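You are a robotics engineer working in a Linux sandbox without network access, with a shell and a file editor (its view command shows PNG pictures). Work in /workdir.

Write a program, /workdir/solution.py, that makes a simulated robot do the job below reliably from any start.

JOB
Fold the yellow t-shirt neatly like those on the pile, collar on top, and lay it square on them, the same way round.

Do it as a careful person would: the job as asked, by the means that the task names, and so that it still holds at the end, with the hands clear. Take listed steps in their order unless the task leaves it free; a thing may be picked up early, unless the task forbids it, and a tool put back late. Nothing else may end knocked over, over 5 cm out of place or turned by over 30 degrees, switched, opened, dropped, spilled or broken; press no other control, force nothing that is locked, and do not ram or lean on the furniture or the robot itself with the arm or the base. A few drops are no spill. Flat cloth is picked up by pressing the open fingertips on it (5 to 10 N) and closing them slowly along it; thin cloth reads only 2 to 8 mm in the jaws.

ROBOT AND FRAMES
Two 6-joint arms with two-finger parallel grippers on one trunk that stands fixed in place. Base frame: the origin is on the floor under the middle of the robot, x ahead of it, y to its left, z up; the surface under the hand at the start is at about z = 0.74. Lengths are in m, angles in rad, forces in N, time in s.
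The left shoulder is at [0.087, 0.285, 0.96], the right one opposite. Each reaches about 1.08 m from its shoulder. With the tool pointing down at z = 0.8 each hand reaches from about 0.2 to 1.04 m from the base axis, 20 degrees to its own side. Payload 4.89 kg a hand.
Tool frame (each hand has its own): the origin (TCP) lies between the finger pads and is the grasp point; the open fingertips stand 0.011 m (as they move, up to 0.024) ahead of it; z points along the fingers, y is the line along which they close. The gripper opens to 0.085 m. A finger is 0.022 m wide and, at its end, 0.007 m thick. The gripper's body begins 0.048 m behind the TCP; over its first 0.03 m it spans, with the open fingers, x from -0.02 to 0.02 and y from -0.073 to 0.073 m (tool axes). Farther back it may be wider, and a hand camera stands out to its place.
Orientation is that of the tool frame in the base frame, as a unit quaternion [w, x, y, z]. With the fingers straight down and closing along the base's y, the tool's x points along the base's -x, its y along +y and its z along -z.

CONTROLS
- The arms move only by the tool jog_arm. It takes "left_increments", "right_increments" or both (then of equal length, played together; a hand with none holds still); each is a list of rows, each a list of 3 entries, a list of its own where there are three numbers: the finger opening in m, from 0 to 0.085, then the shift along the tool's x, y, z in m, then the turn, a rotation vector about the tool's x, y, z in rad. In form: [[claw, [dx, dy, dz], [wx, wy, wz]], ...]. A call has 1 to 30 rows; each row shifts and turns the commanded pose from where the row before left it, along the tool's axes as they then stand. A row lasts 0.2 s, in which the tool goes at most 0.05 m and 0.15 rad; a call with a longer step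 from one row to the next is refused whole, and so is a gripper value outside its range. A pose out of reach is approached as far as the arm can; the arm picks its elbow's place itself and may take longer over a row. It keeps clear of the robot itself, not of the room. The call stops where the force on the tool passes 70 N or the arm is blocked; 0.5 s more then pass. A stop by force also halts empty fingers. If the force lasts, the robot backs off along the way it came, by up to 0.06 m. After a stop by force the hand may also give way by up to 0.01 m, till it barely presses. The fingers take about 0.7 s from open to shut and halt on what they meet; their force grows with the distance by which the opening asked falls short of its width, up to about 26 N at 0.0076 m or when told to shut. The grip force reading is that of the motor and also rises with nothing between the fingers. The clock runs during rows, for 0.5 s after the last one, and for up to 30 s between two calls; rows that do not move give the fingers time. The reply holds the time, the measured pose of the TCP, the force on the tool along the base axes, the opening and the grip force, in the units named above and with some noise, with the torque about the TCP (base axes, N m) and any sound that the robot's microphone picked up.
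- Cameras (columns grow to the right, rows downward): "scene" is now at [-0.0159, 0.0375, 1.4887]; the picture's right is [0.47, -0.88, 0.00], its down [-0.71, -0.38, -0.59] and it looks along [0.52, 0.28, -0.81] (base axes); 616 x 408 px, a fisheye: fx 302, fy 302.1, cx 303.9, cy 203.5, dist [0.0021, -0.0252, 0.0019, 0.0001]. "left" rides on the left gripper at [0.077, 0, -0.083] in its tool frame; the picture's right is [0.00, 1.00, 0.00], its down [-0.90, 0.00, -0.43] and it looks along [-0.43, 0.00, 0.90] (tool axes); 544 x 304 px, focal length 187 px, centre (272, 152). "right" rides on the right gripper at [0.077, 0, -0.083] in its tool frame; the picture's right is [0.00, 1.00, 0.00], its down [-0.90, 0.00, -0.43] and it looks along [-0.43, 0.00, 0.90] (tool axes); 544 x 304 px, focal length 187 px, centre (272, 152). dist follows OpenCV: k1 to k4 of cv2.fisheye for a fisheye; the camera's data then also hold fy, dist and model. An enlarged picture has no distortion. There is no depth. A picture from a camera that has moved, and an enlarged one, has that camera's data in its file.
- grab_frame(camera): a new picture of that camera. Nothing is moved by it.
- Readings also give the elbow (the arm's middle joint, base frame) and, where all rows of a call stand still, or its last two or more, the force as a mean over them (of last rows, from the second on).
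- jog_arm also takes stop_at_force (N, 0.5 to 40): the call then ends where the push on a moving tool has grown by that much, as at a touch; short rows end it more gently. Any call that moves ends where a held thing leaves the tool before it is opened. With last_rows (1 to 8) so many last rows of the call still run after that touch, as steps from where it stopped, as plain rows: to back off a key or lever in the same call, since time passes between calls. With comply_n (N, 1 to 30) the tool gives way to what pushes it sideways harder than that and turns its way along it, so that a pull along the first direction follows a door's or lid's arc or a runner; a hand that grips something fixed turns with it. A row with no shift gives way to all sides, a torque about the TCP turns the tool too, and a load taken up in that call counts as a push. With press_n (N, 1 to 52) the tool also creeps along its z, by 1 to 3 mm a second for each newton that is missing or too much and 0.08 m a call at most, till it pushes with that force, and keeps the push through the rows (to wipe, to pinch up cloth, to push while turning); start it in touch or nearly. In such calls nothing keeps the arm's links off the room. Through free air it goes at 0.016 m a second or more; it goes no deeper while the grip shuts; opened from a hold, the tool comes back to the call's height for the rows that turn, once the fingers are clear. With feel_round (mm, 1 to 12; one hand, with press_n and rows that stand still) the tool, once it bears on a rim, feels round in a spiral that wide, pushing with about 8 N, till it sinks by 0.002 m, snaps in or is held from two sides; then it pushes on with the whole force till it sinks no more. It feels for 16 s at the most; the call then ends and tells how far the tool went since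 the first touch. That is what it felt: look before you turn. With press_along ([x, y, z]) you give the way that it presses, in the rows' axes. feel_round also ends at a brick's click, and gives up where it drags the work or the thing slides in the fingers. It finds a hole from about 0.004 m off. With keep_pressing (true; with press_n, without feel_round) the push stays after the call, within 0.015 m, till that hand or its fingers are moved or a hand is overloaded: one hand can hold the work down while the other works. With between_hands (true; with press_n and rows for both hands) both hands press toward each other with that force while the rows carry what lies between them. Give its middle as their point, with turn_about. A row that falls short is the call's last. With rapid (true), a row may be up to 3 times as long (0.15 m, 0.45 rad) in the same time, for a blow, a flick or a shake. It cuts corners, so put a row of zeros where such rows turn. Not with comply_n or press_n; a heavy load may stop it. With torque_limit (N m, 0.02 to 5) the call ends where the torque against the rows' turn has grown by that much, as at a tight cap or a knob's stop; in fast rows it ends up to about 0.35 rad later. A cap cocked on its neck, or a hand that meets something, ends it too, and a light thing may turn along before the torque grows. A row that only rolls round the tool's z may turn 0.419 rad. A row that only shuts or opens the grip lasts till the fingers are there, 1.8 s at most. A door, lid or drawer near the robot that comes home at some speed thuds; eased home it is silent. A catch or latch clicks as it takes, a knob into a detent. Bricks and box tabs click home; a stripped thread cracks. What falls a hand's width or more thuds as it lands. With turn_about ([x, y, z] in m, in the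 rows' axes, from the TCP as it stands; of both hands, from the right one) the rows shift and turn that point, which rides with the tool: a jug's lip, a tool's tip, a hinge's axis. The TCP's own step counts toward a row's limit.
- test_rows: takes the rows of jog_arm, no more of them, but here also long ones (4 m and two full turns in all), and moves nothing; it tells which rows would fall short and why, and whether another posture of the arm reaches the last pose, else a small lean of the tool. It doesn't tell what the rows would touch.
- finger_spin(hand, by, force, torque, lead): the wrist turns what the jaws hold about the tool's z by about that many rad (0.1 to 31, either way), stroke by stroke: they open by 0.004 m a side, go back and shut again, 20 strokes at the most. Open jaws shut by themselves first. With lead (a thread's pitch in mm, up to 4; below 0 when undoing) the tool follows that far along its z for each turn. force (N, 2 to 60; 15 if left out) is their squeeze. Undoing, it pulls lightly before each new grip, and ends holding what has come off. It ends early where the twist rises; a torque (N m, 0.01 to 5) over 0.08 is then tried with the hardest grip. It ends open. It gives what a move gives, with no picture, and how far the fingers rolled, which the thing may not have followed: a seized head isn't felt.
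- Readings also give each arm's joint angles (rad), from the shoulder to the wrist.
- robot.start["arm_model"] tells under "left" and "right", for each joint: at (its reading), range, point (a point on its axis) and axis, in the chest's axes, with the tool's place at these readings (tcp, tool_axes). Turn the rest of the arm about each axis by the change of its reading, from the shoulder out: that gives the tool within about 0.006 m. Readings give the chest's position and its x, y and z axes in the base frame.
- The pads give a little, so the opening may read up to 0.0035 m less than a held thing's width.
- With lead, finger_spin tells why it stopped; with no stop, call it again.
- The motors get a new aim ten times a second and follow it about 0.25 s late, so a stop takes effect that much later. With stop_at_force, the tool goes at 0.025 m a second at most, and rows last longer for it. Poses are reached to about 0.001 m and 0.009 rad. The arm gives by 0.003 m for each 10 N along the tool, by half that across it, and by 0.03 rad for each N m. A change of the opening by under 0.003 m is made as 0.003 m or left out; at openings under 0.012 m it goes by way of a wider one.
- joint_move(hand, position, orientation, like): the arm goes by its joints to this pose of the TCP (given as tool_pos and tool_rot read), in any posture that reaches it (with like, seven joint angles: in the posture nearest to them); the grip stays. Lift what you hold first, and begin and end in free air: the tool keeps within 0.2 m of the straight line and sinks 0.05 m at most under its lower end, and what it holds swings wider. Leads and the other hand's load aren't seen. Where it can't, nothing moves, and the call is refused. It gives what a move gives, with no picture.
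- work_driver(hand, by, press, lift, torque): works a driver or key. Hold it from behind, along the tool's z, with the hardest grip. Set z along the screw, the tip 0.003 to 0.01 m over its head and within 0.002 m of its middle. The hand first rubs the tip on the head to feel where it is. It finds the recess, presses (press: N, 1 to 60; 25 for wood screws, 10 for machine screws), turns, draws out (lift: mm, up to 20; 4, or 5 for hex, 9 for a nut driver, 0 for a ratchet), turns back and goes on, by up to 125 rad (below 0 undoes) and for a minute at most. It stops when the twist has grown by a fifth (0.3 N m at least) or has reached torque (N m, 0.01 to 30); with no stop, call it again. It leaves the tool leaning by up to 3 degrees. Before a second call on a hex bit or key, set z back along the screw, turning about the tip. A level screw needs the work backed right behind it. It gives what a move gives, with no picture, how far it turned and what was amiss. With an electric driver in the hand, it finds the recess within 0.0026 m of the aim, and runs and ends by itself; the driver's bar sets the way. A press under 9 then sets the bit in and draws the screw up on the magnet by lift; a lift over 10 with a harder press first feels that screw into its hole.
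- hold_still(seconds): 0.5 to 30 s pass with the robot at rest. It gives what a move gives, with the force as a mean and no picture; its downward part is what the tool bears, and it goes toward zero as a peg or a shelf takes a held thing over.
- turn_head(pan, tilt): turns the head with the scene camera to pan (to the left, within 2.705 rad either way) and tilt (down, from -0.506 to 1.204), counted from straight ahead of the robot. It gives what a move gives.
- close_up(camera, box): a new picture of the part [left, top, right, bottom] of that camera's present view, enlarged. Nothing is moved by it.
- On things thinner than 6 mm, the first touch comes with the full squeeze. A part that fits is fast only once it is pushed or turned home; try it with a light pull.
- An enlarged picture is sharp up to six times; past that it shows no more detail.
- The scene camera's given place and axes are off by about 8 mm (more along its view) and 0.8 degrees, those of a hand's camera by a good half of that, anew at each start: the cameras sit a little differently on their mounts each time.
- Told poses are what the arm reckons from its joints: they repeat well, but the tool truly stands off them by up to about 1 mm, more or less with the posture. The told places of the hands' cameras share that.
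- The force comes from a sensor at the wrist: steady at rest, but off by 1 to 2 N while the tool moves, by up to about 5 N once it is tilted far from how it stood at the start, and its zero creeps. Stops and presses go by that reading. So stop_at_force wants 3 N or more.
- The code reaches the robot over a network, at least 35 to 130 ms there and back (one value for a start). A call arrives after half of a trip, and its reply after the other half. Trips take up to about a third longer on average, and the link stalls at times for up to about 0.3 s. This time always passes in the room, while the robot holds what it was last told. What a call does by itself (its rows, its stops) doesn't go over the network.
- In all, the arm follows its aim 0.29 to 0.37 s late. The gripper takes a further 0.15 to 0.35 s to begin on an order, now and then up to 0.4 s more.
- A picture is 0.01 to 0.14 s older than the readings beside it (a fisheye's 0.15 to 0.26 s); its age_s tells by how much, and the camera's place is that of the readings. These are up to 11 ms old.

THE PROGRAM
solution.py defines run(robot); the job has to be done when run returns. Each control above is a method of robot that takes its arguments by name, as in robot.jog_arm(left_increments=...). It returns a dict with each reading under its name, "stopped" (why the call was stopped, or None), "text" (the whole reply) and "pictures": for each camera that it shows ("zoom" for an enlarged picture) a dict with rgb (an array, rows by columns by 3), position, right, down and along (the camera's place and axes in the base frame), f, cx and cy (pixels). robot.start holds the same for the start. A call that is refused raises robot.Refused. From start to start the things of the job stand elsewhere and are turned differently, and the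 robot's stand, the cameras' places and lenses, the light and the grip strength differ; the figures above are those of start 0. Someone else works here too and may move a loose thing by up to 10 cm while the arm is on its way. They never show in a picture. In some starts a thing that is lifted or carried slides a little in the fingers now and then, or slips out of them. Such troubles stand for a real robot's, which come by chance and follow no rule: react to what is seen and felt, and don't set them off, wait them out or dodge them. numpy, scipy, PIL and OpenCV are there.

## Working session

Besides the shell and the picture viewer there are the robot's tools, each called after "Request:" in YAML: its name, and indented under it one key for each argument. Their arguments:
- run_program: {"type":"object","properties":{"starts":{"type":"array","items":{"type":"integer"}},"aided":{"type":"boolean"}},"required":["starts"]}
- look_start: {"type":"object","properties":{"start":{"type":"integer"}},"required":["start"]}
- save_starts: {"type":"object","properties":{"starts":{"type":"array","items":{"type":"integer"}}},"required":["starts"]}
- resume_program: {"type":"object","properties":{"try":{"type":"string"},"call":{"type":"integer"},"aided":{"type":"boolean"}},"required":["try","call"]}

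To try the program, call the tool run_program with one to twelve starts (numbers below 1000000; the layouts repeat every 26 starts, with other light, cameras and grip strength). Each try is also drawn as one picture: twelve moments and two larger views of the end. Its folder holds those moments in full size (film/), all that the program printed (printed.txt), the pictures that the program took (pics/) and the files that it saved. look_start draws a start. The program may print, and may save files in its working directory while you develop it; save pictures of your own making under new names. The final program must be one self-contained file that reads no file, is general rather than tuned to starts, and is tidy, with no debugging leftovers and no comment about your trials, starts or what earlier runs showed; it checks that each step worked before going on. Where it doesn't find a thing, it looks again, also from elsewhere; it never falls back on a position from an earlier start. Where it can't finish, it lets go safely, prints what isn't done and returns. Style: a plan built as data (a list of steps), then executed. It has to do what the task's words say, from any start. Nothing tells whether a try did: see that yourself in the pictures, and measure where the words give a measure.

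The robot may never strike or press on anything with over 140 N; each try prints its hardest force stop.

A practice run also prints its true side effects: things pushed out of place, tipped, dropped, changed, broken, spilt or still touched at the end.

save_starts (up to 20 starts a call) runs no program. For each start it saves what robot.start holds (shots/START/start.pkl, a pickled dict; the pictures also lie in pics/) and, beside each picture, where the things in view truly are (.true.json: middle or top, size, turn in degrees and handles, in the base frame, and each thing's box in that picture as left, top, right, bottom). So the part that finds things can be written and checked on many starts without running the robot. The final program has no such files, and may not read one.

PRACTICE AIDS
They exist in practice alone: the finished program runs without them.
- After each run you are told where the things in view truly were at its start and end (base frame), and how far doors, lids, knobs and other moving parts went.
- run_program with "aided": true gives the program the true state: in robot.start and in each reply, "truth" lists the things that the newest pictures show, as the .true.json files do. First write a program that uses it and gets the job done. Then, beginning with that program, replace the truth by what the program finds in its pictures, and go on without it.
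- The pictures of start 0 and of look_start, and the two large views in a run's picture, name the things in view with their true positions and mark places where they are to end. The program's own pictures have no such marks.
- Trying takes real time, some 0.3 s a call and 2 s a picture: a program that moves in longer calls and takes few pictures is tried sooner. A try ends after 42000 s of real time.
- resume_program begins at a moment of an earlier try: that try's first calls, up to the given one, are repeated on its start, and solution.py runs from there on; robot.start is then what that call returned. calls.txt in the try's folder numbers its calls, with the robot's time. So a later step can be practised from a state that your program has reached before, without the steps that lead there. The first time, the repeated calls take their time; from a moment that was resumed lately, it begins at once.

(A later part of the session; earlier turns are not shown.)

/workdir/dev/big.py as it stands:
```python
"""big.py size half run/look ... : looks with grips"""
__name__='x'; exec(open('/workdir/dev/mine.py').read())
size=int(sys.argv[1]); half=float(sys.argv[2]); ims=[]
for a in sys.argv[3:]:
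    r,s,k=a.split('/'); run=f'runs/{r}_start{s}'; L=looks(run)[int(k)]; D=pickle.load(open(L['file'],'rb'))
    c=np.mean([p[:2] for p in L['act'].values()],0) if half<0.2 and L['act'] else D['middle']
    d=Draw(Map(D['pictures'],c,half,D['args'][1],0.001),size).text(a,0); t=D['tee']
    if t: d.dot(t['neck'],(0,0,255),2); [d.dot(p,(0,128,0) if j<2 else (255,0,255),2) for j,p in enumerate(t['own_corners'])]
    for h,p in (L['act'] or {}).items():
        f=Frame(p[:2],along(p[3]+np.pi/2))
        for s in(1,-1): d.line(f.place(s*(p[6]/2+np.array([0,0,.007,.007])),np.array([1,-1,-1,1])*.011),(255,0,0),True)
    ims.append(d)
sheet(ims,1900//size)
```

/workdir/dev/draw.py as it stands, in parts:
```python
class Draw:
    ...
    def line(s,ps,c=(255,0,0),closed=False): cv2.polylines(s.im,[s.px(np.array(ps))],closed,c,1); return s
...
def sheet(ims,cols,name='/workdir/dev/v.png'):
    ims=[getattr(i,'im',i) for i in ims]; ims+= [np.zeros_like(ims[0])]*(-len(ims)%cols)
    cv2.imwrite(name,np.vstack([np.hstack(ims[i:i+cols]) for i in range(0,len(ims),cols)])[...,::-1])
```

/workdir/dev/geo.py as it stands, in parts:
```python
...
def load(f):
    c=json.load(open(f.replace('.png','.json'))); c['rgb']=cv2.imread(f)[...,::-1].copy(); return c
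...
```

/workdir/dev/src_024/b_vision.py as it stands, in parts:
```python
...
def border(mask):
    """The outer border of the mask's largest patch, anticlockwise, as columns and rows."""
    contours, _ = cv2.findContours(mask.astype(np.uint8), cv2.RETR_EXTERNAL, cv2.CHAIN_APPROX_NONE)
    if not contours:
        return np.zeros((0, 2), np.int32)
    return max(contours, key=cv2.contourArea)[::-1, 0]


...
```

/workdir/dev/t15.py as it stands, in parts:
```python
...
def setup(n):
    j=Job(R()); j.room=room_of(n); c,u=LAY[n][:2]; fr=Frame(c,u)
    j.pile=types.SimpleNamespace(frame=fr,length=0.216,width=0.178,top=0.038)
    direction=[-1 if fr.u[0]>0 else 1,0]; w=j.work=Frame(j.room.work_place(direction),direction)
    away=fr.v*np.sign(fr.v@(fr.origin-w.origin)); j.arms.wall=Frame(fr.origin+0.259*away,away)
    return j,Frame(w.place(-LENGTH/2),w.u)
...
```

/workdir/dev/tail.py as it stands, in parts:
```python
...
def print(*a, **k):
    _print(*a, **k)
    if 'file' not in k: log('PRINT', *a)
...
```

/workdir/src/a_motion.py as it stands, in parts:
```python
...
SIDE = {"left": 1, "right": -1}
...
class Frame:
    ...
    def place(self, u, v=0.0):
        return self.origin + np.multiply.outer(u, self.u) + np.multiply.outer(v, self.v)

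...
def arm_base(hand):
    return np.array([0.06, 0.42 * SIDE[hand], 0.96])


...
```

View /workdir/dev/v.png

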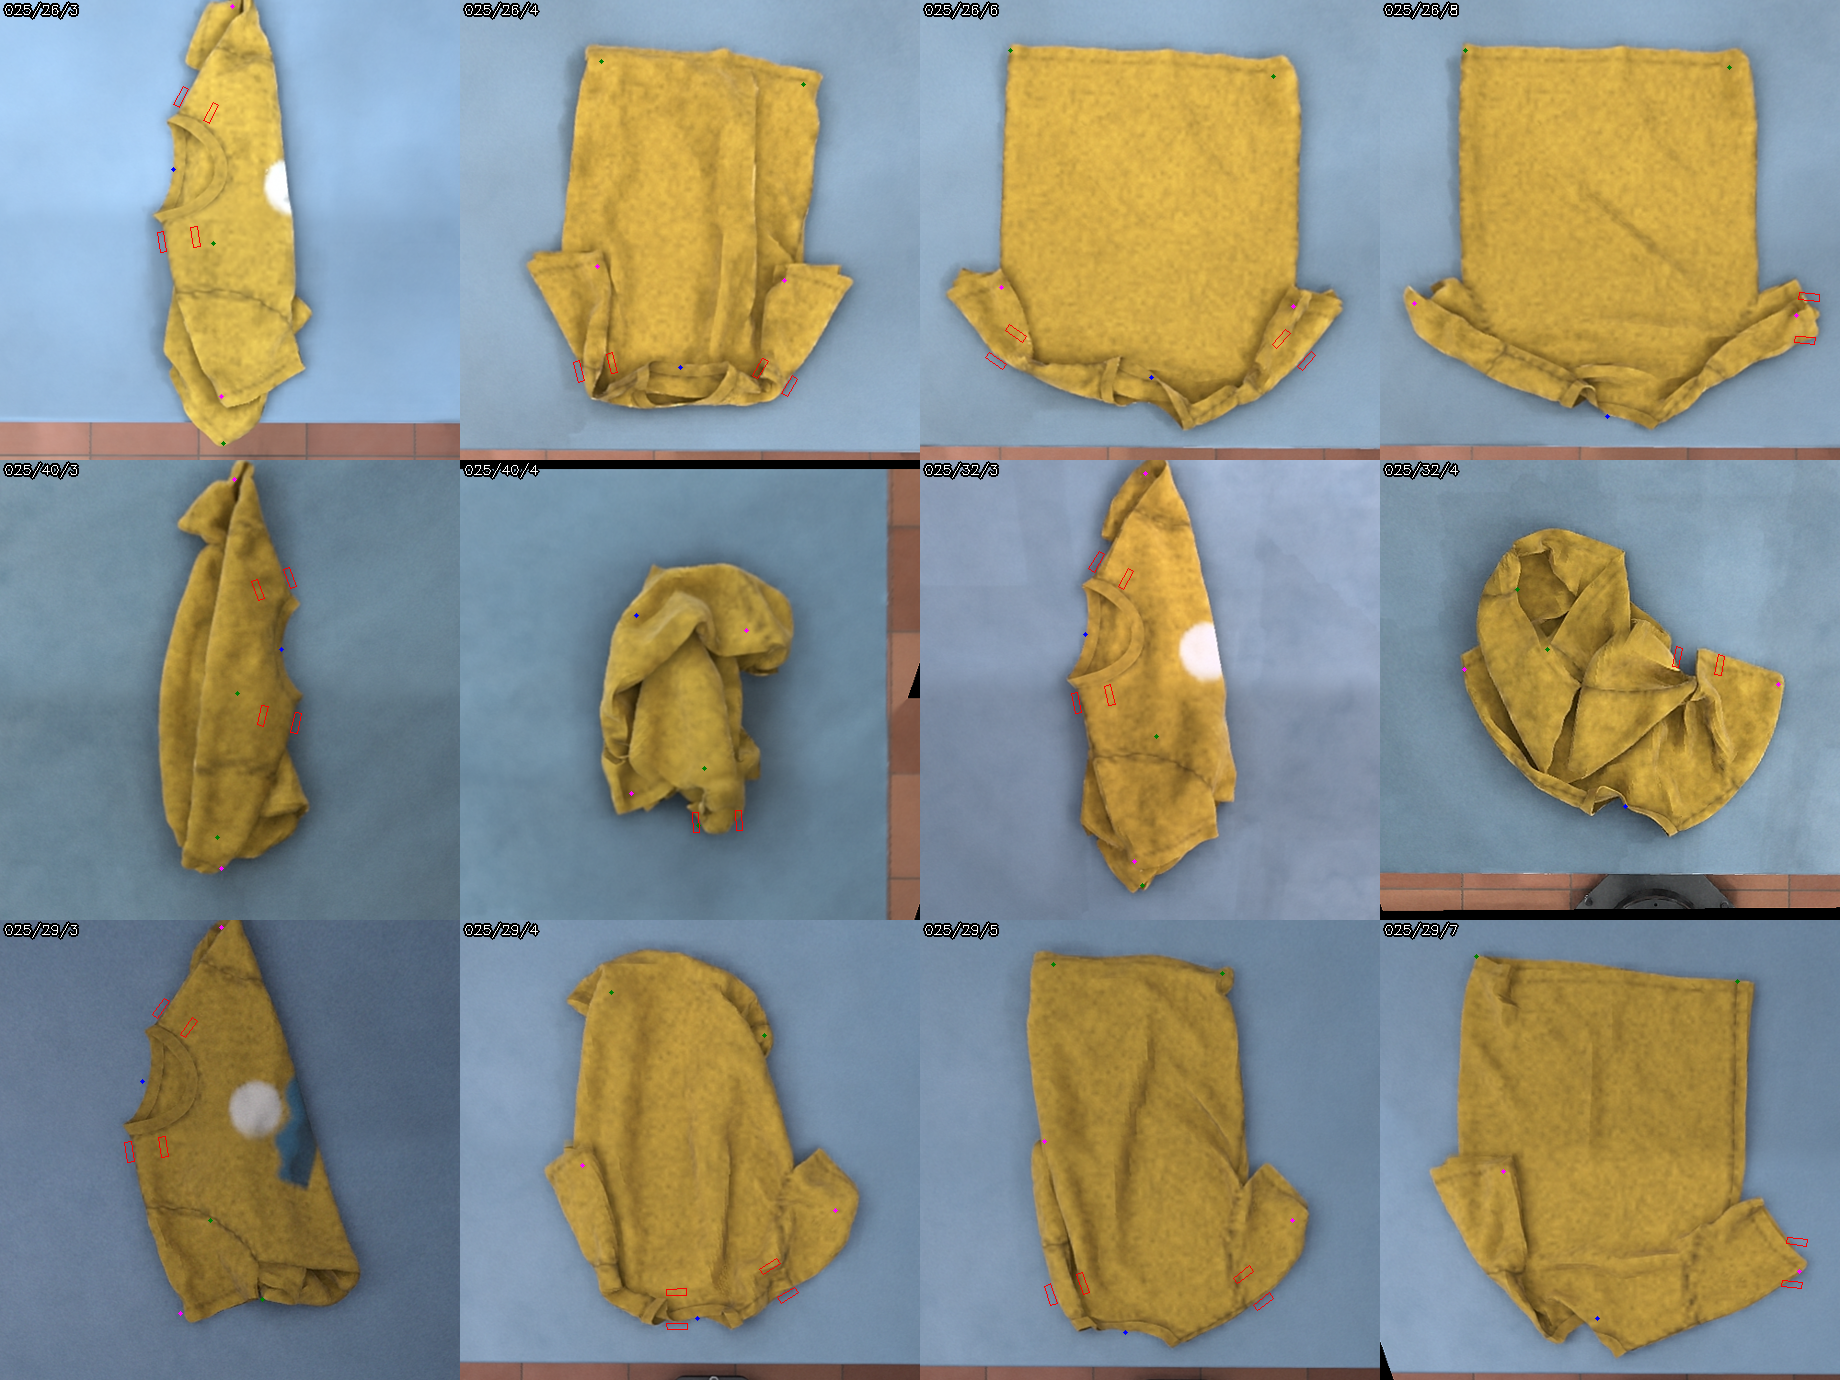

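```bash
cd /workdir; cat dev/ed.py dev/mock.py | head -90; cat dev/e4.py | head -30; python3 - <<'E'
import pickle,numpy as np
L=pickle.load(open('/workdir/dev/layouts.pkl','rb')); print(type(L)); k=list(L)[0]; print(k, type(L[k]), L[k].keys() if hasattr(L[k],'keys') else [type(x) for x in L[k]])
E
cat dev/t13.py | head -30
```

```text
A,B,C,D,E=['/workdir/src/'+n+'.py' for n in('a_motion','b_vision','c_shirt','d_tracks','e_job')]
def sub(f,a,b):
    s=open(f).read(); assert s.count(a)==1,(f,a,s.count(a)); open(f,'w').write(s.replace(a,b))
def between(f,a,b,new):
    s=open(f).read(); i=s.index(a); j=s.index(b,i) if b else len(s); open(f,'w').write(s[:i]+new+s[j:])
"""smoke test: a kinematic robot and drawn pictures. mock.py layout"""
exec(open('/workdir/dev/t15.py').read().split("if __name__")[0])
class Mock:
    Refused=KeyError
    def __init__(s):
        s.P={h:np.array([0.5,0.3*SIDE[h],1.0]) for h in SIDE}; s.R={h:FINGERS_DOWN.copy() for h in SIDE}; s.w={h:0.085 for h in SIDE}; s.t=0; s.start=s.reply(); s.shape=None; s.disc=None; s.pile=None
    def reply(s):
        r={'stopped':None}
        for h in SIDE:
            x,y,z,w=Rotation.from_matrix(s.R[h]).as_quat(); r.update({h+'_tool_pos':s.P[h].copy(),h+'_tool_rot':[w,x,y,z],h+'_grip_width':max(s.w[h],0.004),h+'_wrist_force':[0,0,0]})
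        return r
    def jog_arm(s,**k):
        for key,rows in k.items():
            h=key.split('_')[0]; assert 1<=len(rows)<=30
            for o,d,w in rows:
                assert np.linalg.norm(d)<=0.05 and np.linalg.norm(w)<=0.15 and 0<=o<=0.085,(o,d,w)
                s.P[h]+=s.R[h]@d; s.R[h]=s.R[h]@Rotation.from_rotvec(w).as_matrix(); s.w[h]=o
        s.t+=0.2*len(rows)+0.6; return s.reply()
    def close_up(s,camera,box):
        N=1400; pic=dict(position=np.array([0.75,0,20.74]),right=[0,-1,0],down=[-1,0,0],along=[0,0,-1],f=20/0.0016,cx=N/2,cy=N/2)
        im=np.full((N,N,3),(110,150,200),np.uint8)
        px=lambda p:np.round(np.column_stack(project(pic,np.c_[p,np.full(len(p),0.744)]))).astype(np.int32)
        for poly,col,lines in (s.pile,s.shape):
            cv2.fillPoly(im,[px(poly)],col)
            for l in lines: cv2.polylines(im,[px(l)],False,tuple(c//2 for c in col),1)
        if s.disc is not None: cv2.circle(im,tuple(map(int,px(s.disc[None])[0])),16,(225,222,215),-1)
        im=(im+np.random.normal(0,2,im.shape)).clip(0,255).astype(np.uint8)
        return {'pictures':{'zoom':{**pic,'rgb':im}}}
sw=np.linspace(-1,1,15); Y=(220,180,40)
def tee(f,sides={1:0,-1:0}):
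    def half(s): return [(0,.157*s),(.27,.157*s),(.29,.24*s),(.37,.25*s),(.40,.135*s)] if not sides[s] else [(0,.092*s),(.412,.092*s)]
    pts=half(-1)+[(.427-.018*(1-t*t),.051*t) for t in sw]+half(1)[::-1]
    return f.place(*np.transpose(pts)),Y,[f.place(.413-.018*(1-sw*sw),.055*sw)]
def rect(f,L,W,col): return f.place(np.array([1,1,-1,-1])*L/2,np.array([1,-1,-1,1])*W/2),col,[f.place(L/2-(0.045+r)*(1-sw*sw),(0.045+r*.8)*sw) for r in(0,0.015)]
n=int(sys.argv[1]); j0,tg=setup(n); m=Mock(); m.pile=rect(j0.pile.frame,.216,.178,(200,70,60)); m.shape=rect(Frame(j0.room.shirt,[1,.4]),.3,.12,Y)
Job.sight_cameras=lambda s:None
def survey(s): s.room=j0.room
Job.survey=survey; Pile.height_by_parallax=lambda *a:0.038
def after(name,f):
    g=getattr(Job,name)
    def h(s,*a):
        r=g(s,*a); f(s,r,*a); print(name,'t=%.0f'%m.t); return r
    setattr(Job,name,h)
def set_(x):
    m.shape=x; p=x[0]; m.disc=0.3*p[:2].mean(0)+0.7*p[2:].mean(0) if len(p)==4 else None
after('drag_by_flap',lambda s,r,*a:set_(tee(Frame(s.work.origin+[0,.2],[0,-1]))))
after('lay',lambda s,r,*a:r and set_(tee(r)))
done={1:0,-1:0}
after('fold_in',lambda s,r,side,st:(done.update({side:1}),set_(tee(tg,done))))
PLAN=[s._replace(action=lambda j,*a,s=s:(s.action(j,*a),print('  ',s.label,'t=%.0f'%m.t),
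   set_(rect(Frame(tg.place(.105),-tg.u),.218,.184,Y)) if s.action.__name__=='fold_top' else set_(rect(j0.pile.frame,.218,.184,Y)) if s.action.__name__=='tow_to_pile' else 0)) for s in PLAN]
PLAN[0]=PLAN[0]._replace(action=Job.sight_cameras); PLAN[1]=PLAN[1]._replace(action=survey); run(m)
PLAN = PLAN[:3]
def main(robot):
    run_, flip = {26:(0.09,-1), 28:(0.09,-1), 31:(0.09,-1), 33:(0.09,-1), 38:(0.13,-1), 40:(0.13,-1), 41:(0.13,-1), 50:(0.13,-1), 36:(0.03,-1), 45:(0.03,-1), 47:(0.06,-1), 29:(0.11,1)}[START()]
    job = Job(robot)
    for s in PLAN: s.action(job)
    NOW[0] = 'spread'
    job.look([job.room.shirt]); line = job.drag_by_flap(0, None)
    c = job.look([line.place(0.22)]).collar()
    if not c: return
    if not c.face_up: flip = 1
    grips = {side: Grip(*job.shirt.edge_pinch(end + side * round(run_ / SPACING), 0.012), 0.5 * run_) for side, end in c.ends.items()}
    lies = job.lay(grips, c.frame.u, flip, np.pi * (c.face_up and flip == 1), 0.05)
    for k in range(3):
        top = Frame(lies.place(LENGTH), lies.u)
        c = job.look_along(lies).collar(top.origin); sp = Spread(job.shirt, c.frame if c else top)
        if k == 2 or not sp.drawn_out: return
        lies = job.lay(sp.top_grips(), sp.frame.u, -1 if job.shirt.disc.any() else 1, 0, 0.07)
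<class 'dict'>
18 <class 'tuple'> [<class 'numpy.ndarray'>, <class 'numpy.ndarray'>, <class 'numpy.ndarray'>]
"""offline: can the arms do every move in every layout?"""
exec(open('/workdir/dev/lib.py').read())
import pickle,time,types
from multiprocessing import Pool
LAY=pickle.load(open('dev/layouts.pkl','rb'))
class R:
    start={h+k:v for h in SIDE for k,v in (('_tool_pos',np.array([0.5,0.3*SIDE[h],1.0])),('_tool_rot',[0,0,1,0]),('_grip_width',0.085))}
    Refused=KeyError
def room_of(n):
    for run in sorted(glob.glob('runs/02*')+glob.glob('runs/01[789]*'))[::-1]:
        if int(run.split('start')[1])%26==n:
            fs=sorted(glob.glob(run+'/pics/*scene*.png'))
            if len(fs)>1: return Room([load(fs[1])])
def one(n):
    j=Job(R()); j.room=room_of(n); c,u=LAY[n][:2]; fr=Frame(c,u)
    j.pile=types.SimpleNamespace(frame=fr,length=0.216,width=0.178,top=0.038)
    direction=[-1 if fr.u[0]>0 else 1,0]; w=j.work=Frame(j.room.work_place(direction),direction)
    away=fr.v*np.sign(fr.v@(fr.origin-w.origin)); j.arms.wall=Frame(fr.origin+0.259*away,away)
    F=lambda *c:min(round(j.arms.assign(t)[1]*1000) for t in c); out=[]
    tg=Frame(w.place(-LENGTH/2),w.u); line=Frame(w.origin-[np.clip(w.origin[0]-0.48,0.17,0.22),0.03],[1,0])
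    out+=['drag',F(*[drag_out(j.room.shirt,along(1.5),line,-1.65,h) for h in (0.57,0.52)])]
    for sy in (1,-1):
        C=Frame(line.place(0.25,0.07*sy),[0,sy]); g={s:Grip(C.place(-0.025,0.07*s),unit(C.u+0.6*s*C.v),0.015) for s in(1,-1)}
        out+=['neck',[F(*[lay_out(g,C.u,f,tg,sp) for sp in(0.2,0.35)]) for f in(-1,1)]]
    g={s:Grip(tg.place(0.37,0.13*s),unit(tg.u+0.6*s*tg.v),0.05) for s in(1,-1)}
    out+=['top',F(*[lay_out(g,tg.u,1,tg,sp) for sp in(0,0.2)])]
    out+=['side',[F(*[[fold_over(tg.place(u,s*e),-s*tg.v,e-0.098,sp) for u,e in((0.03,0.157),(0.335,0.21))] for sp in(0.13,0.08,0.04)]) for s in(1,-1)]]
    out+=['over',F(*[fold_top_down(tg,0.427,{0.068:0.415,-0.068:0.415},sp) for sp in(0.15,0.25,0.35)])]
    pk=types.SimpleNamespace(frame=Frame(tg.place(0.105),-tg.u),length=0.218,width=0.183); hand='left' if c[1]>0 else 'right'; side=np.sign(away@fr.v)
    t=time.time(); P,H=best_tow_path(hand,pk,j.pile,side,j.room); a=Frame(P[0],along(H[0])); mid=P[-1]-np.linalg.norm(a.origin-pk.frame.origin)*along(H[-1]); tr=tow_onto_pile(j.arms,hand,P,H,j.pile)
```

```bash
cd /workdir; cat dev/t15.py | head -20; cat > dev/t16.py <<'E'
exec(open('/workdir/dev/t15.py').read().split("if __name__")[0])
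ims=[]
for n in range(26):
    j,tg=setup(n); v=j.room.map; N=230; sc=N/2.0
    px=lambda p:np.round(np.c_[(1.0-np.atleast_2d(p)[:,1])*sc,(1.7-np.atleast_2d(p)[:,0])*sc]).astype(np.int32)
    im=np.full((N,N,3),255,np.uint8); cv2.fillPoly(im,[px(v.corner+v.cell*border(j.room.table))],(150,190,230))
    sq=lambda f,L,W:px(f.place(np.array([1,1,-1,-1])*L/2,np.array([1,-1,-1,1])*W/2))
    cv2.fillPoly(im,[sq(j.pile.frame,.216,.178)],(200,60,60)); cv2.polylines(im,[sq(j.work,.427,.314)],True,(0,0,0)); cv2.line(im,*map(tuple,px(j.pile.frame.place(np.array([0,.1])))),(0,0,0))
    for h in SIDE: cv2.circle(im,tuple(px(arm_base(h)[:2])[0]),int(.91*sc),(0,150,0)); cv2.circle(im,tuple(px(arm_base(h)[:2])[0]),3,(0,150,0),-1)
    cv2.circle(im,tuple(px(j.room.shirt)[0]),6,(220,180,0),-1); cv2.putText(im,str(n),(3,14),0,.5,(0,0,0)); ims.append(im[:200])
sheet(ims+[ims[0]*0]*2,7)
E
python3 dev/t16.py
```

```text
src=open('dev/t13.py').read().split('def one')[0]; exec(src)
def setup(n):
    j=Job(R()); j.room=room_of(n); c,u=LAY[n][:2]; fr=Frame(c,u)
    j.pile=types.SimpleNamespace(frame=fr,length=0.216,width=0.178,top=0.038)
    direction=[-1 if fr.u[0]>0 else 1,0]; w=j.work=Frame(j.room.work_place(direction),direction)
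    away=fr.v*np.sign(fr.v@(fr.origin-w.origin)); j.arms.wall=Frame(fr.origin+0.259*away,away)
    return j,Frame(w.place(-LENGTH/2),w.u)
def detail(j,o):
    rest={h:j.arms.rest_pose(h) for h in SIDE}
    for ps in zip(*o.values()):
        P={**rest,**dict(zip(o,ps))}; po={h:Posture(h,p) for h,p in P.items()}
        print(round(1000*j.arms.fault(P)),'gap',round(gap_between(*[q.spheres() for q in po.values()]),3),*[(h,P[h],round(po[h].strain,3),round(po[h].roll,2),round(j.arms.intrusion(po[h].spheres()),3)) for h in o])
if __name__=='__main__':
  j,tg=setup(19); fr=j.pile.frame
  pk=types.SimpleNamespace(frame=Frame(tg.place(0.105),-tg.u),length=0.218,width=0.183); hand='right'; side=np.sign(j.arms.wall.u@fr.v)
  a,b=corner_grips(hand,pk,j.pile,side); P,H=best_tow_path(hand,a,b,j.room,j.pile); tr=tow_onto_pile(j.arms,hand,P,H,j.pile)
  detail(j,j.arms.assign(tr,[hand])[0])
  j,tg=setup(12); s=1
  for sp in (0,0.3): detail(j,j.arms.assign([fold_over(tg.place(u,s*e),-s*tg.v,e-0.098,sp*np.sign(0.2-u)*tg.u) for u,e in((0.03,0.157),(0.335,0.21))])[0])
```

View /workdir/dev/v.png

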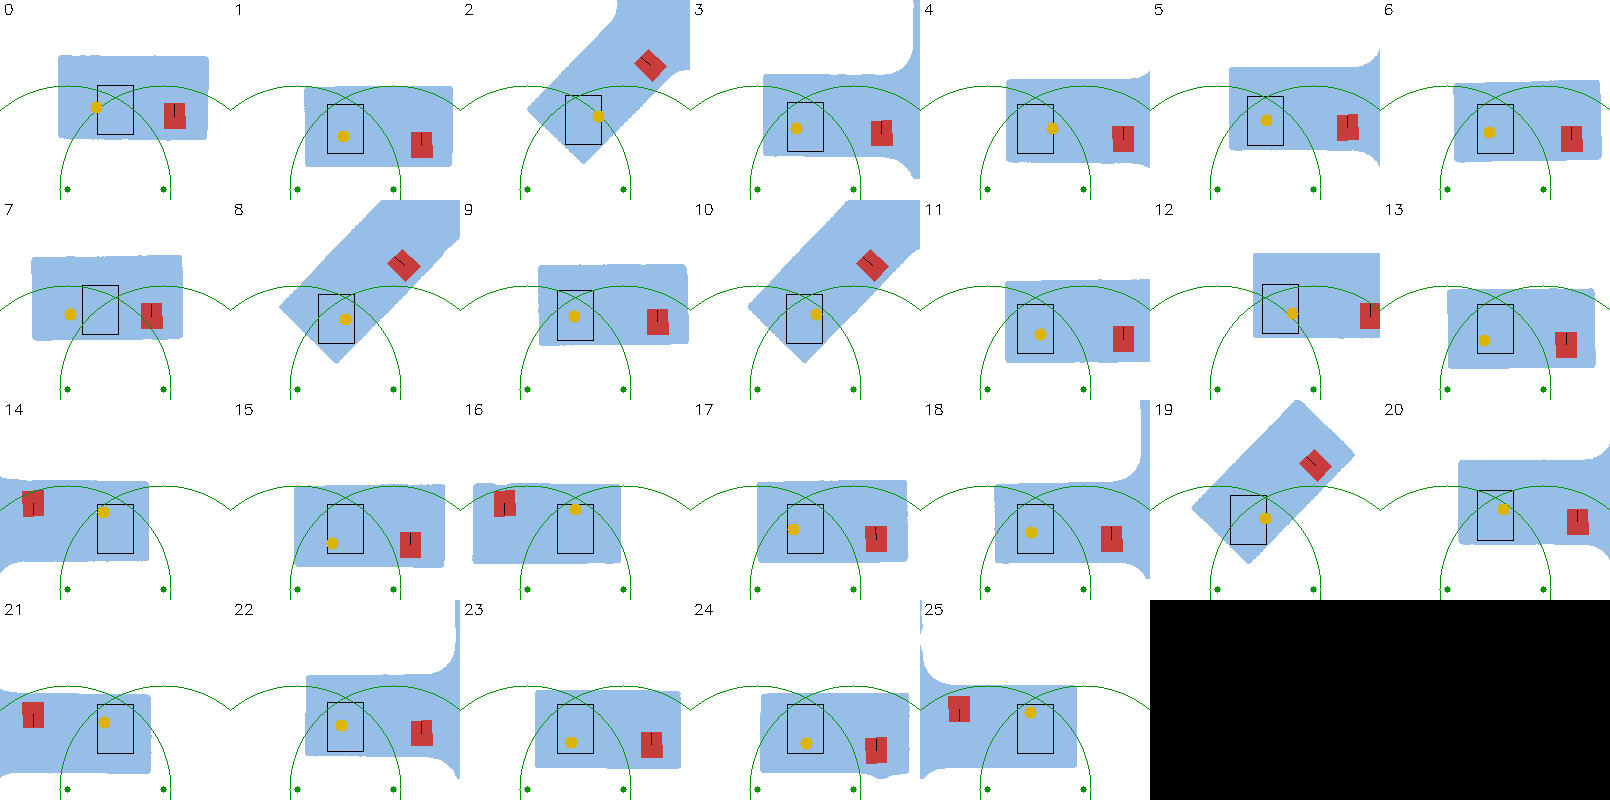

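```bash
cd /workdir; for s in 28 36 45; do echo == $s; sed -n '/STEP find the shirt neatly/,$p' runs/025_start$s/log.txt | cut -c1-260 | grep -v PRINT; done; python3 dev/big.py 470 0.19 025/28/10 025/28/11 025/36/11 025/45/10; ls runs/025_start28/film
```

```text
== 28
[ 2888] STEP find the shirt neatly folded call 77
[ 2901]   #78 t=170.0 l:[0.359 0.309 1.025] F[0.4, 0.2, 0.4] w0.0254 r:[ 0.755 -0.034  1.115] F[0.4, -0.1, 0.4] w0.0846 
[ 2902] LOOK 10 call 79 area 0.031 {'name': 'yellow t-shirt', 'centre': [0.749, -0.03, 0.753], 'corners': [[0.651, -0.125, 0.747], [0.85, -0.136, 0.744], [0.868, 0.048, 0.742], [0.671, 0.07, 0.754]], 'top_z': 0.78, 'own_corners': [[0.862, 0.013, 0.75], [0.852,
[ 2902] PACK {'frame': (array([ 0.76 , -0.034]), array([ 0.996, -0.084])), 'length': 0.203, 'width': 0.193, 'sticking_out': 0.004, 'fill': 0.937}
[ 2902] STEP draw it onto the pile call 79
[ 2907] TOWEND [ 1.104 -0.76   0.798 -4.999  1.007 -0.297  0.   ] tcp [ 1.084 -0.754  0.81 ]
[ 2907] PERFORM {'right': array([ 0.631, -0.132,  0.763, -0.978,  0.747,  0.502,  0.045])}
[ 2929]   #80 t=177.6 l:[0.359 0.308 1.025] F[0.6, 0.0, 0.8] w0.0254 r:[ 0.615 -0.142  0.875] F[-1.0, -1.8, 1.1] w0.0449 
[ 2993]   #82 t=180.7 l:[0.359 0.308 1.025] F[0.3, 0.1, 1.0] w0.0254 r:[ 0.656 -0.114  0.777] F[-0.5, -1.6, 1.5] w0.0059 
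[ 3243]   #83 t=187.5 l:[0.359 0.309 1.025] F[0.7, 0.4, 0.9] w0.0254 r:[ 0.955 -0.133  0.794] F[-0.5, 0.6, 1.4] w0.0055 
[ 3443]   #84 t=194.3 l:[0.359 0.308 1.025] F[0.1, -0.4, 1.2] w0.0254 r:[ 1.129 -0.419  0.83 ] F[-1.5, -1.3, 1.9] w0.0051 
[ 3536]   #85 t=197.6 l:[0.359 0.308 1.025] F[0.5, -0.6, 0.8] w0.0254 r:[ 1.086 -0.753  0.813] F[-0.7, 0.4, 3.2] w0.0051 
[ 3566]   #86 t=199.6 l:[0.359 0.308 1.025] F[0.3, -0.1, 0.6] w0.0254 r:[ 1.043 -0.74   0.912] F[-0.8, -0.9, 2.5] w0.0304 
[ 3566] STEP find it square on the pile call 86
[ 3573]   #87 t=203.6 l:[0.359 0.308 1.025] F[0.3, -0.3, 1.1] w0.0254 r:[ 0.965 -0.614  1.105] F[0.0, -0.5, 1.0] w0.0846 
[ 3575] LOOK 11 call 88 area 0.027 {'name': 'yellow t-shirt', 'centre': [1.154, -0.667, 0.793], 'corners': [[1.093, -0.773, 0.803], [1.266, -0.703, 0.753], [1.233, -0.535, 0.775], [1.046, -0.605, 0.788]], 'top_z': 0.824, 'own_corners': [[1.241, -0.567, 0.779],
[ 3575] PACK {'frame': (array([ 1.183, -0.64 ]), array([-0.649,  0.761])), 'length': 0.205, 'width': 0.142, 'sticking_out': 0.063, 'fill': 0.715}
[ 3578]   #89 t=204.9 l:[0.359 0.308 1.025] F[0.5, -0.3, 1.1] w0.0304 r:[ 0.964 -0.614  1.106] F[0.1, -0.7, 1.0] w0.0846 
== 36
[ 3184] STEP find the shirt neatly folded call 79
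[ 3193]   #80 t=178.8 l:[0.359 0.308 1.024] F[-1.0, -0.7, 0.3] w0.0255 r:[ 0.754 -0.012  1.113] F[0.1, -0.1, -0.1] w0.0852 
[ 3194] LOOK 10 call 81 area 0.029 {'name': 'yellow t-shirt', 'centre': [0.773, 0.005, 0.753], 'corners': [[0.682, -0.086, 0.748], [0.867, -0.087, 0.757], [0.882, 0.081, 0.755], [0.683, 0.096, 0.756]], 'top_z': 0.792, 'own_corners': [[0.875, 0.048, 0.754], [0.
[ 3194] PACK {'frame': (array([ 0.779, -0.003]), array([ 0.999, -0.049])), 'length': 0.2, 'width': 0.178, 'sticking_out': 0.002, 'fill': 0.964}
[ 3194] STEP draw it onto the pile call 81
[ 3198] TOWEND [ 1.125 -0.688  0.798 -4.961  1.018 -0.258  0.   ] tcp [ 1.104 -0.683  0.81 ]
[ 3198] PERFORM {'right': array([ 0.668, -0.099,  0.763, -0.909,  0.71 ,  0.553,  0.045])}
[ 3212]   #82 t=185.4 l:[0.359 0.308 1.023] F[-0.5, -0.3, 0.1] w0.0255 r:[ 0.653 -0.11   0.875] F[1.3, -0.1, 0.2] w0.0453 
[ 3258]   #84 t=188.8 l:[0.359 0.308 1.024] F[-0.5, 0.0, 0.0] w0.0255 r:[ 0.693 -0.08   0.778] F[1.1, -0.6, 0.0] w0.0048 
[ 3396]   #85 t=195.5 l:[0.359 0.308 1.024] F[-1.0, -0.9, -0.6] w0.0255 r:[ 1.08  -0.212  0.786] F[1.1, 0.1, 0.3] w0.0045 
[ 3517]   #86 t=200.7 l:[0.359 0.308 1.024] F[-0.5, -0.5, -0.4] w0.0255 r:[ 1.106 -0.682  0.811] F[-2.0, 1.0, 0.0] w0.0045 
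[ 3548]   #87 t=202.7 l:[0.359 0.308 1.024] F[-0.9, -0.5, 0.0] w0.0255 r:[ 1.061 -0.672  0.91 ] F[-2.5, 0.3, 0.0] w0.0303 
[ 3548] STEP find it square on the pile call 87
[ 3554]   #88 t=206.4 l:[0.359 0.308 1.024] F[-0.2, -0.7, -0.4] w0.0255 r:[ 0.978 -0.564  1.115] F[-1.0, -0.1, -0.1] w0.0852 
[ 3555] LOOK 11 call 89 area 0.025 {'name': 'yellow t-shirt', 'centre': [1.17, -0.586, 0.793], 'corners': [[1.126, -0.701, 0.794], [1.292, -0.588, 0.771], [1.212, -0.437, 0.763], [1.056, -0.546, 0.8]], 'top_z': 0.823, 'own_corners': [[1.24, -0.475, 0.781], [1.
[ 3555] PACK {'frame': (array([ 1.17, -0.58]), array([-0.402,  0.916])), 'length': 0.207, 'width': 0.182, 'sticking_out': 0.019, 'fill': 0.765}
[ 3558]   #90 t=207.9 l:[0.359 0.308 1.024] F[-0.4, -0.5, -0.4] w0.0303 r:[ 0.978 -0.564  1.115] F[-0.9, 0.1, -0.4] w0.0852 
== 45
[ 2828] STEP find the shirt neatly folded call 70
[ 2845]   #71 t=165.7 l:[0.756 0.147 1.115] F[-0.4, 0.1, 0.1] w0.0851 r:[ 0.359 -0.311  1.025] F[0.3, 0.4, -0.1] w0.0851 
[ 2846] LOOK 9 call 72 area 0.029 {'name': 'yellow t-shirt', 'centre': [0.755, 0.15, 0.756], 'corners': [[0.675, 0.053, 0.752], [0.872, 0.085, 0.746], [0.863, 0.233, 0.742], [0.667, 0.229, 0.751]], 'top_z': 0.787, 'own_corners': [[0.855, 0.219, 0.753], [0.855,
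[ 2846] PACK {'frame': (array([0.768, 0.145]), array([0.998, 0.069])), 'length': 0.201, 'width': 0.164, 'sticking_out': 0.007, 'fill': 0.912}
[ 2846] STEP draw it onto the pile call 72
[ 2849] TOWEND [ 1.149 -0.527  0.802 -4.765  0.999 -0.053  0.   ] tcp [ 1.129 -0.526  0.815]
[ 2849] PERFORM {'right': array([ 0.693,  0.043,  0.763, -0.693,  0.575,  0.693,  0.045])}
[ 2876]   #73 t=173.1 l:[0.361 0.309 1.025] F[0.2, 0.2, 0.3] w0.0851 r:[0.679 0.029 0.876] F[0.9, 0.8, 1.4] w0.0452 
[ 2970]   #75 t=176.6 l:[0.361 0.309 1.025] F[0.1, 0.3, 0.2] w0.0851 r:[0.713 0.067 0.778] F[0.7, 0.6, 1.0] w0.0052 
[ 3222]   #76 t=183.3 l:[0.361 0.309 1.025] F[0.6, 0.4, 0.2] w0.0851 r:[ 1.093 -0.122  0.788] F[0.3, 0.3, 0.8] w0.0052 
[ 3351]   #77 t=186.9 l:[0.361 0.309 1.025] F[0.5, 0.0, -0.1] w0.0851 r:[ 1.129 -0.525  0.816] F[-0.7, 0.4, 1.4] w0.0052 
[ 3400]   #78 t=188.7 l:[0.361 0.309 1.025] F[-0.1, -0.1, 0.2] w0.0851 r:[ 1.085 -0.523  0.914] F[-0.4, 0.2, 1.4] w0.0301 
[ 3400] STEP find it square on the pile call 78
[ 3408]   #79 t=192.2 l:[0.361 0.309 1.025] F[0.0, 0.2, 0.2] w0.0851 r:[ 0.977 -0.441  1.119] F[0.2, 0.1, 0.2] w0.0848 
[ 3409] LOOK 10 call 80 area 0.021 {'name': 'yellow t-shirt', 'centre': [1.185, -0.454, 0.794], 'corners': [[1.111, -0.526, 0.811], [1.238, -0.55, 0.747], [1.292, -0.374, 0.78], [1.1, -0.373, 0.799]], 'top_z': 0.83, 'own_corners': [[1.284, -0.375, 0.774], [1.2
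00_0s.png
01_14s.png
02_29s.png
03_45s.png
04_60s.png
05_78s.png
06_90s.png
07_112s.png
08_128s.png
09_151s.png
10_178s.png
11_205s.png
```

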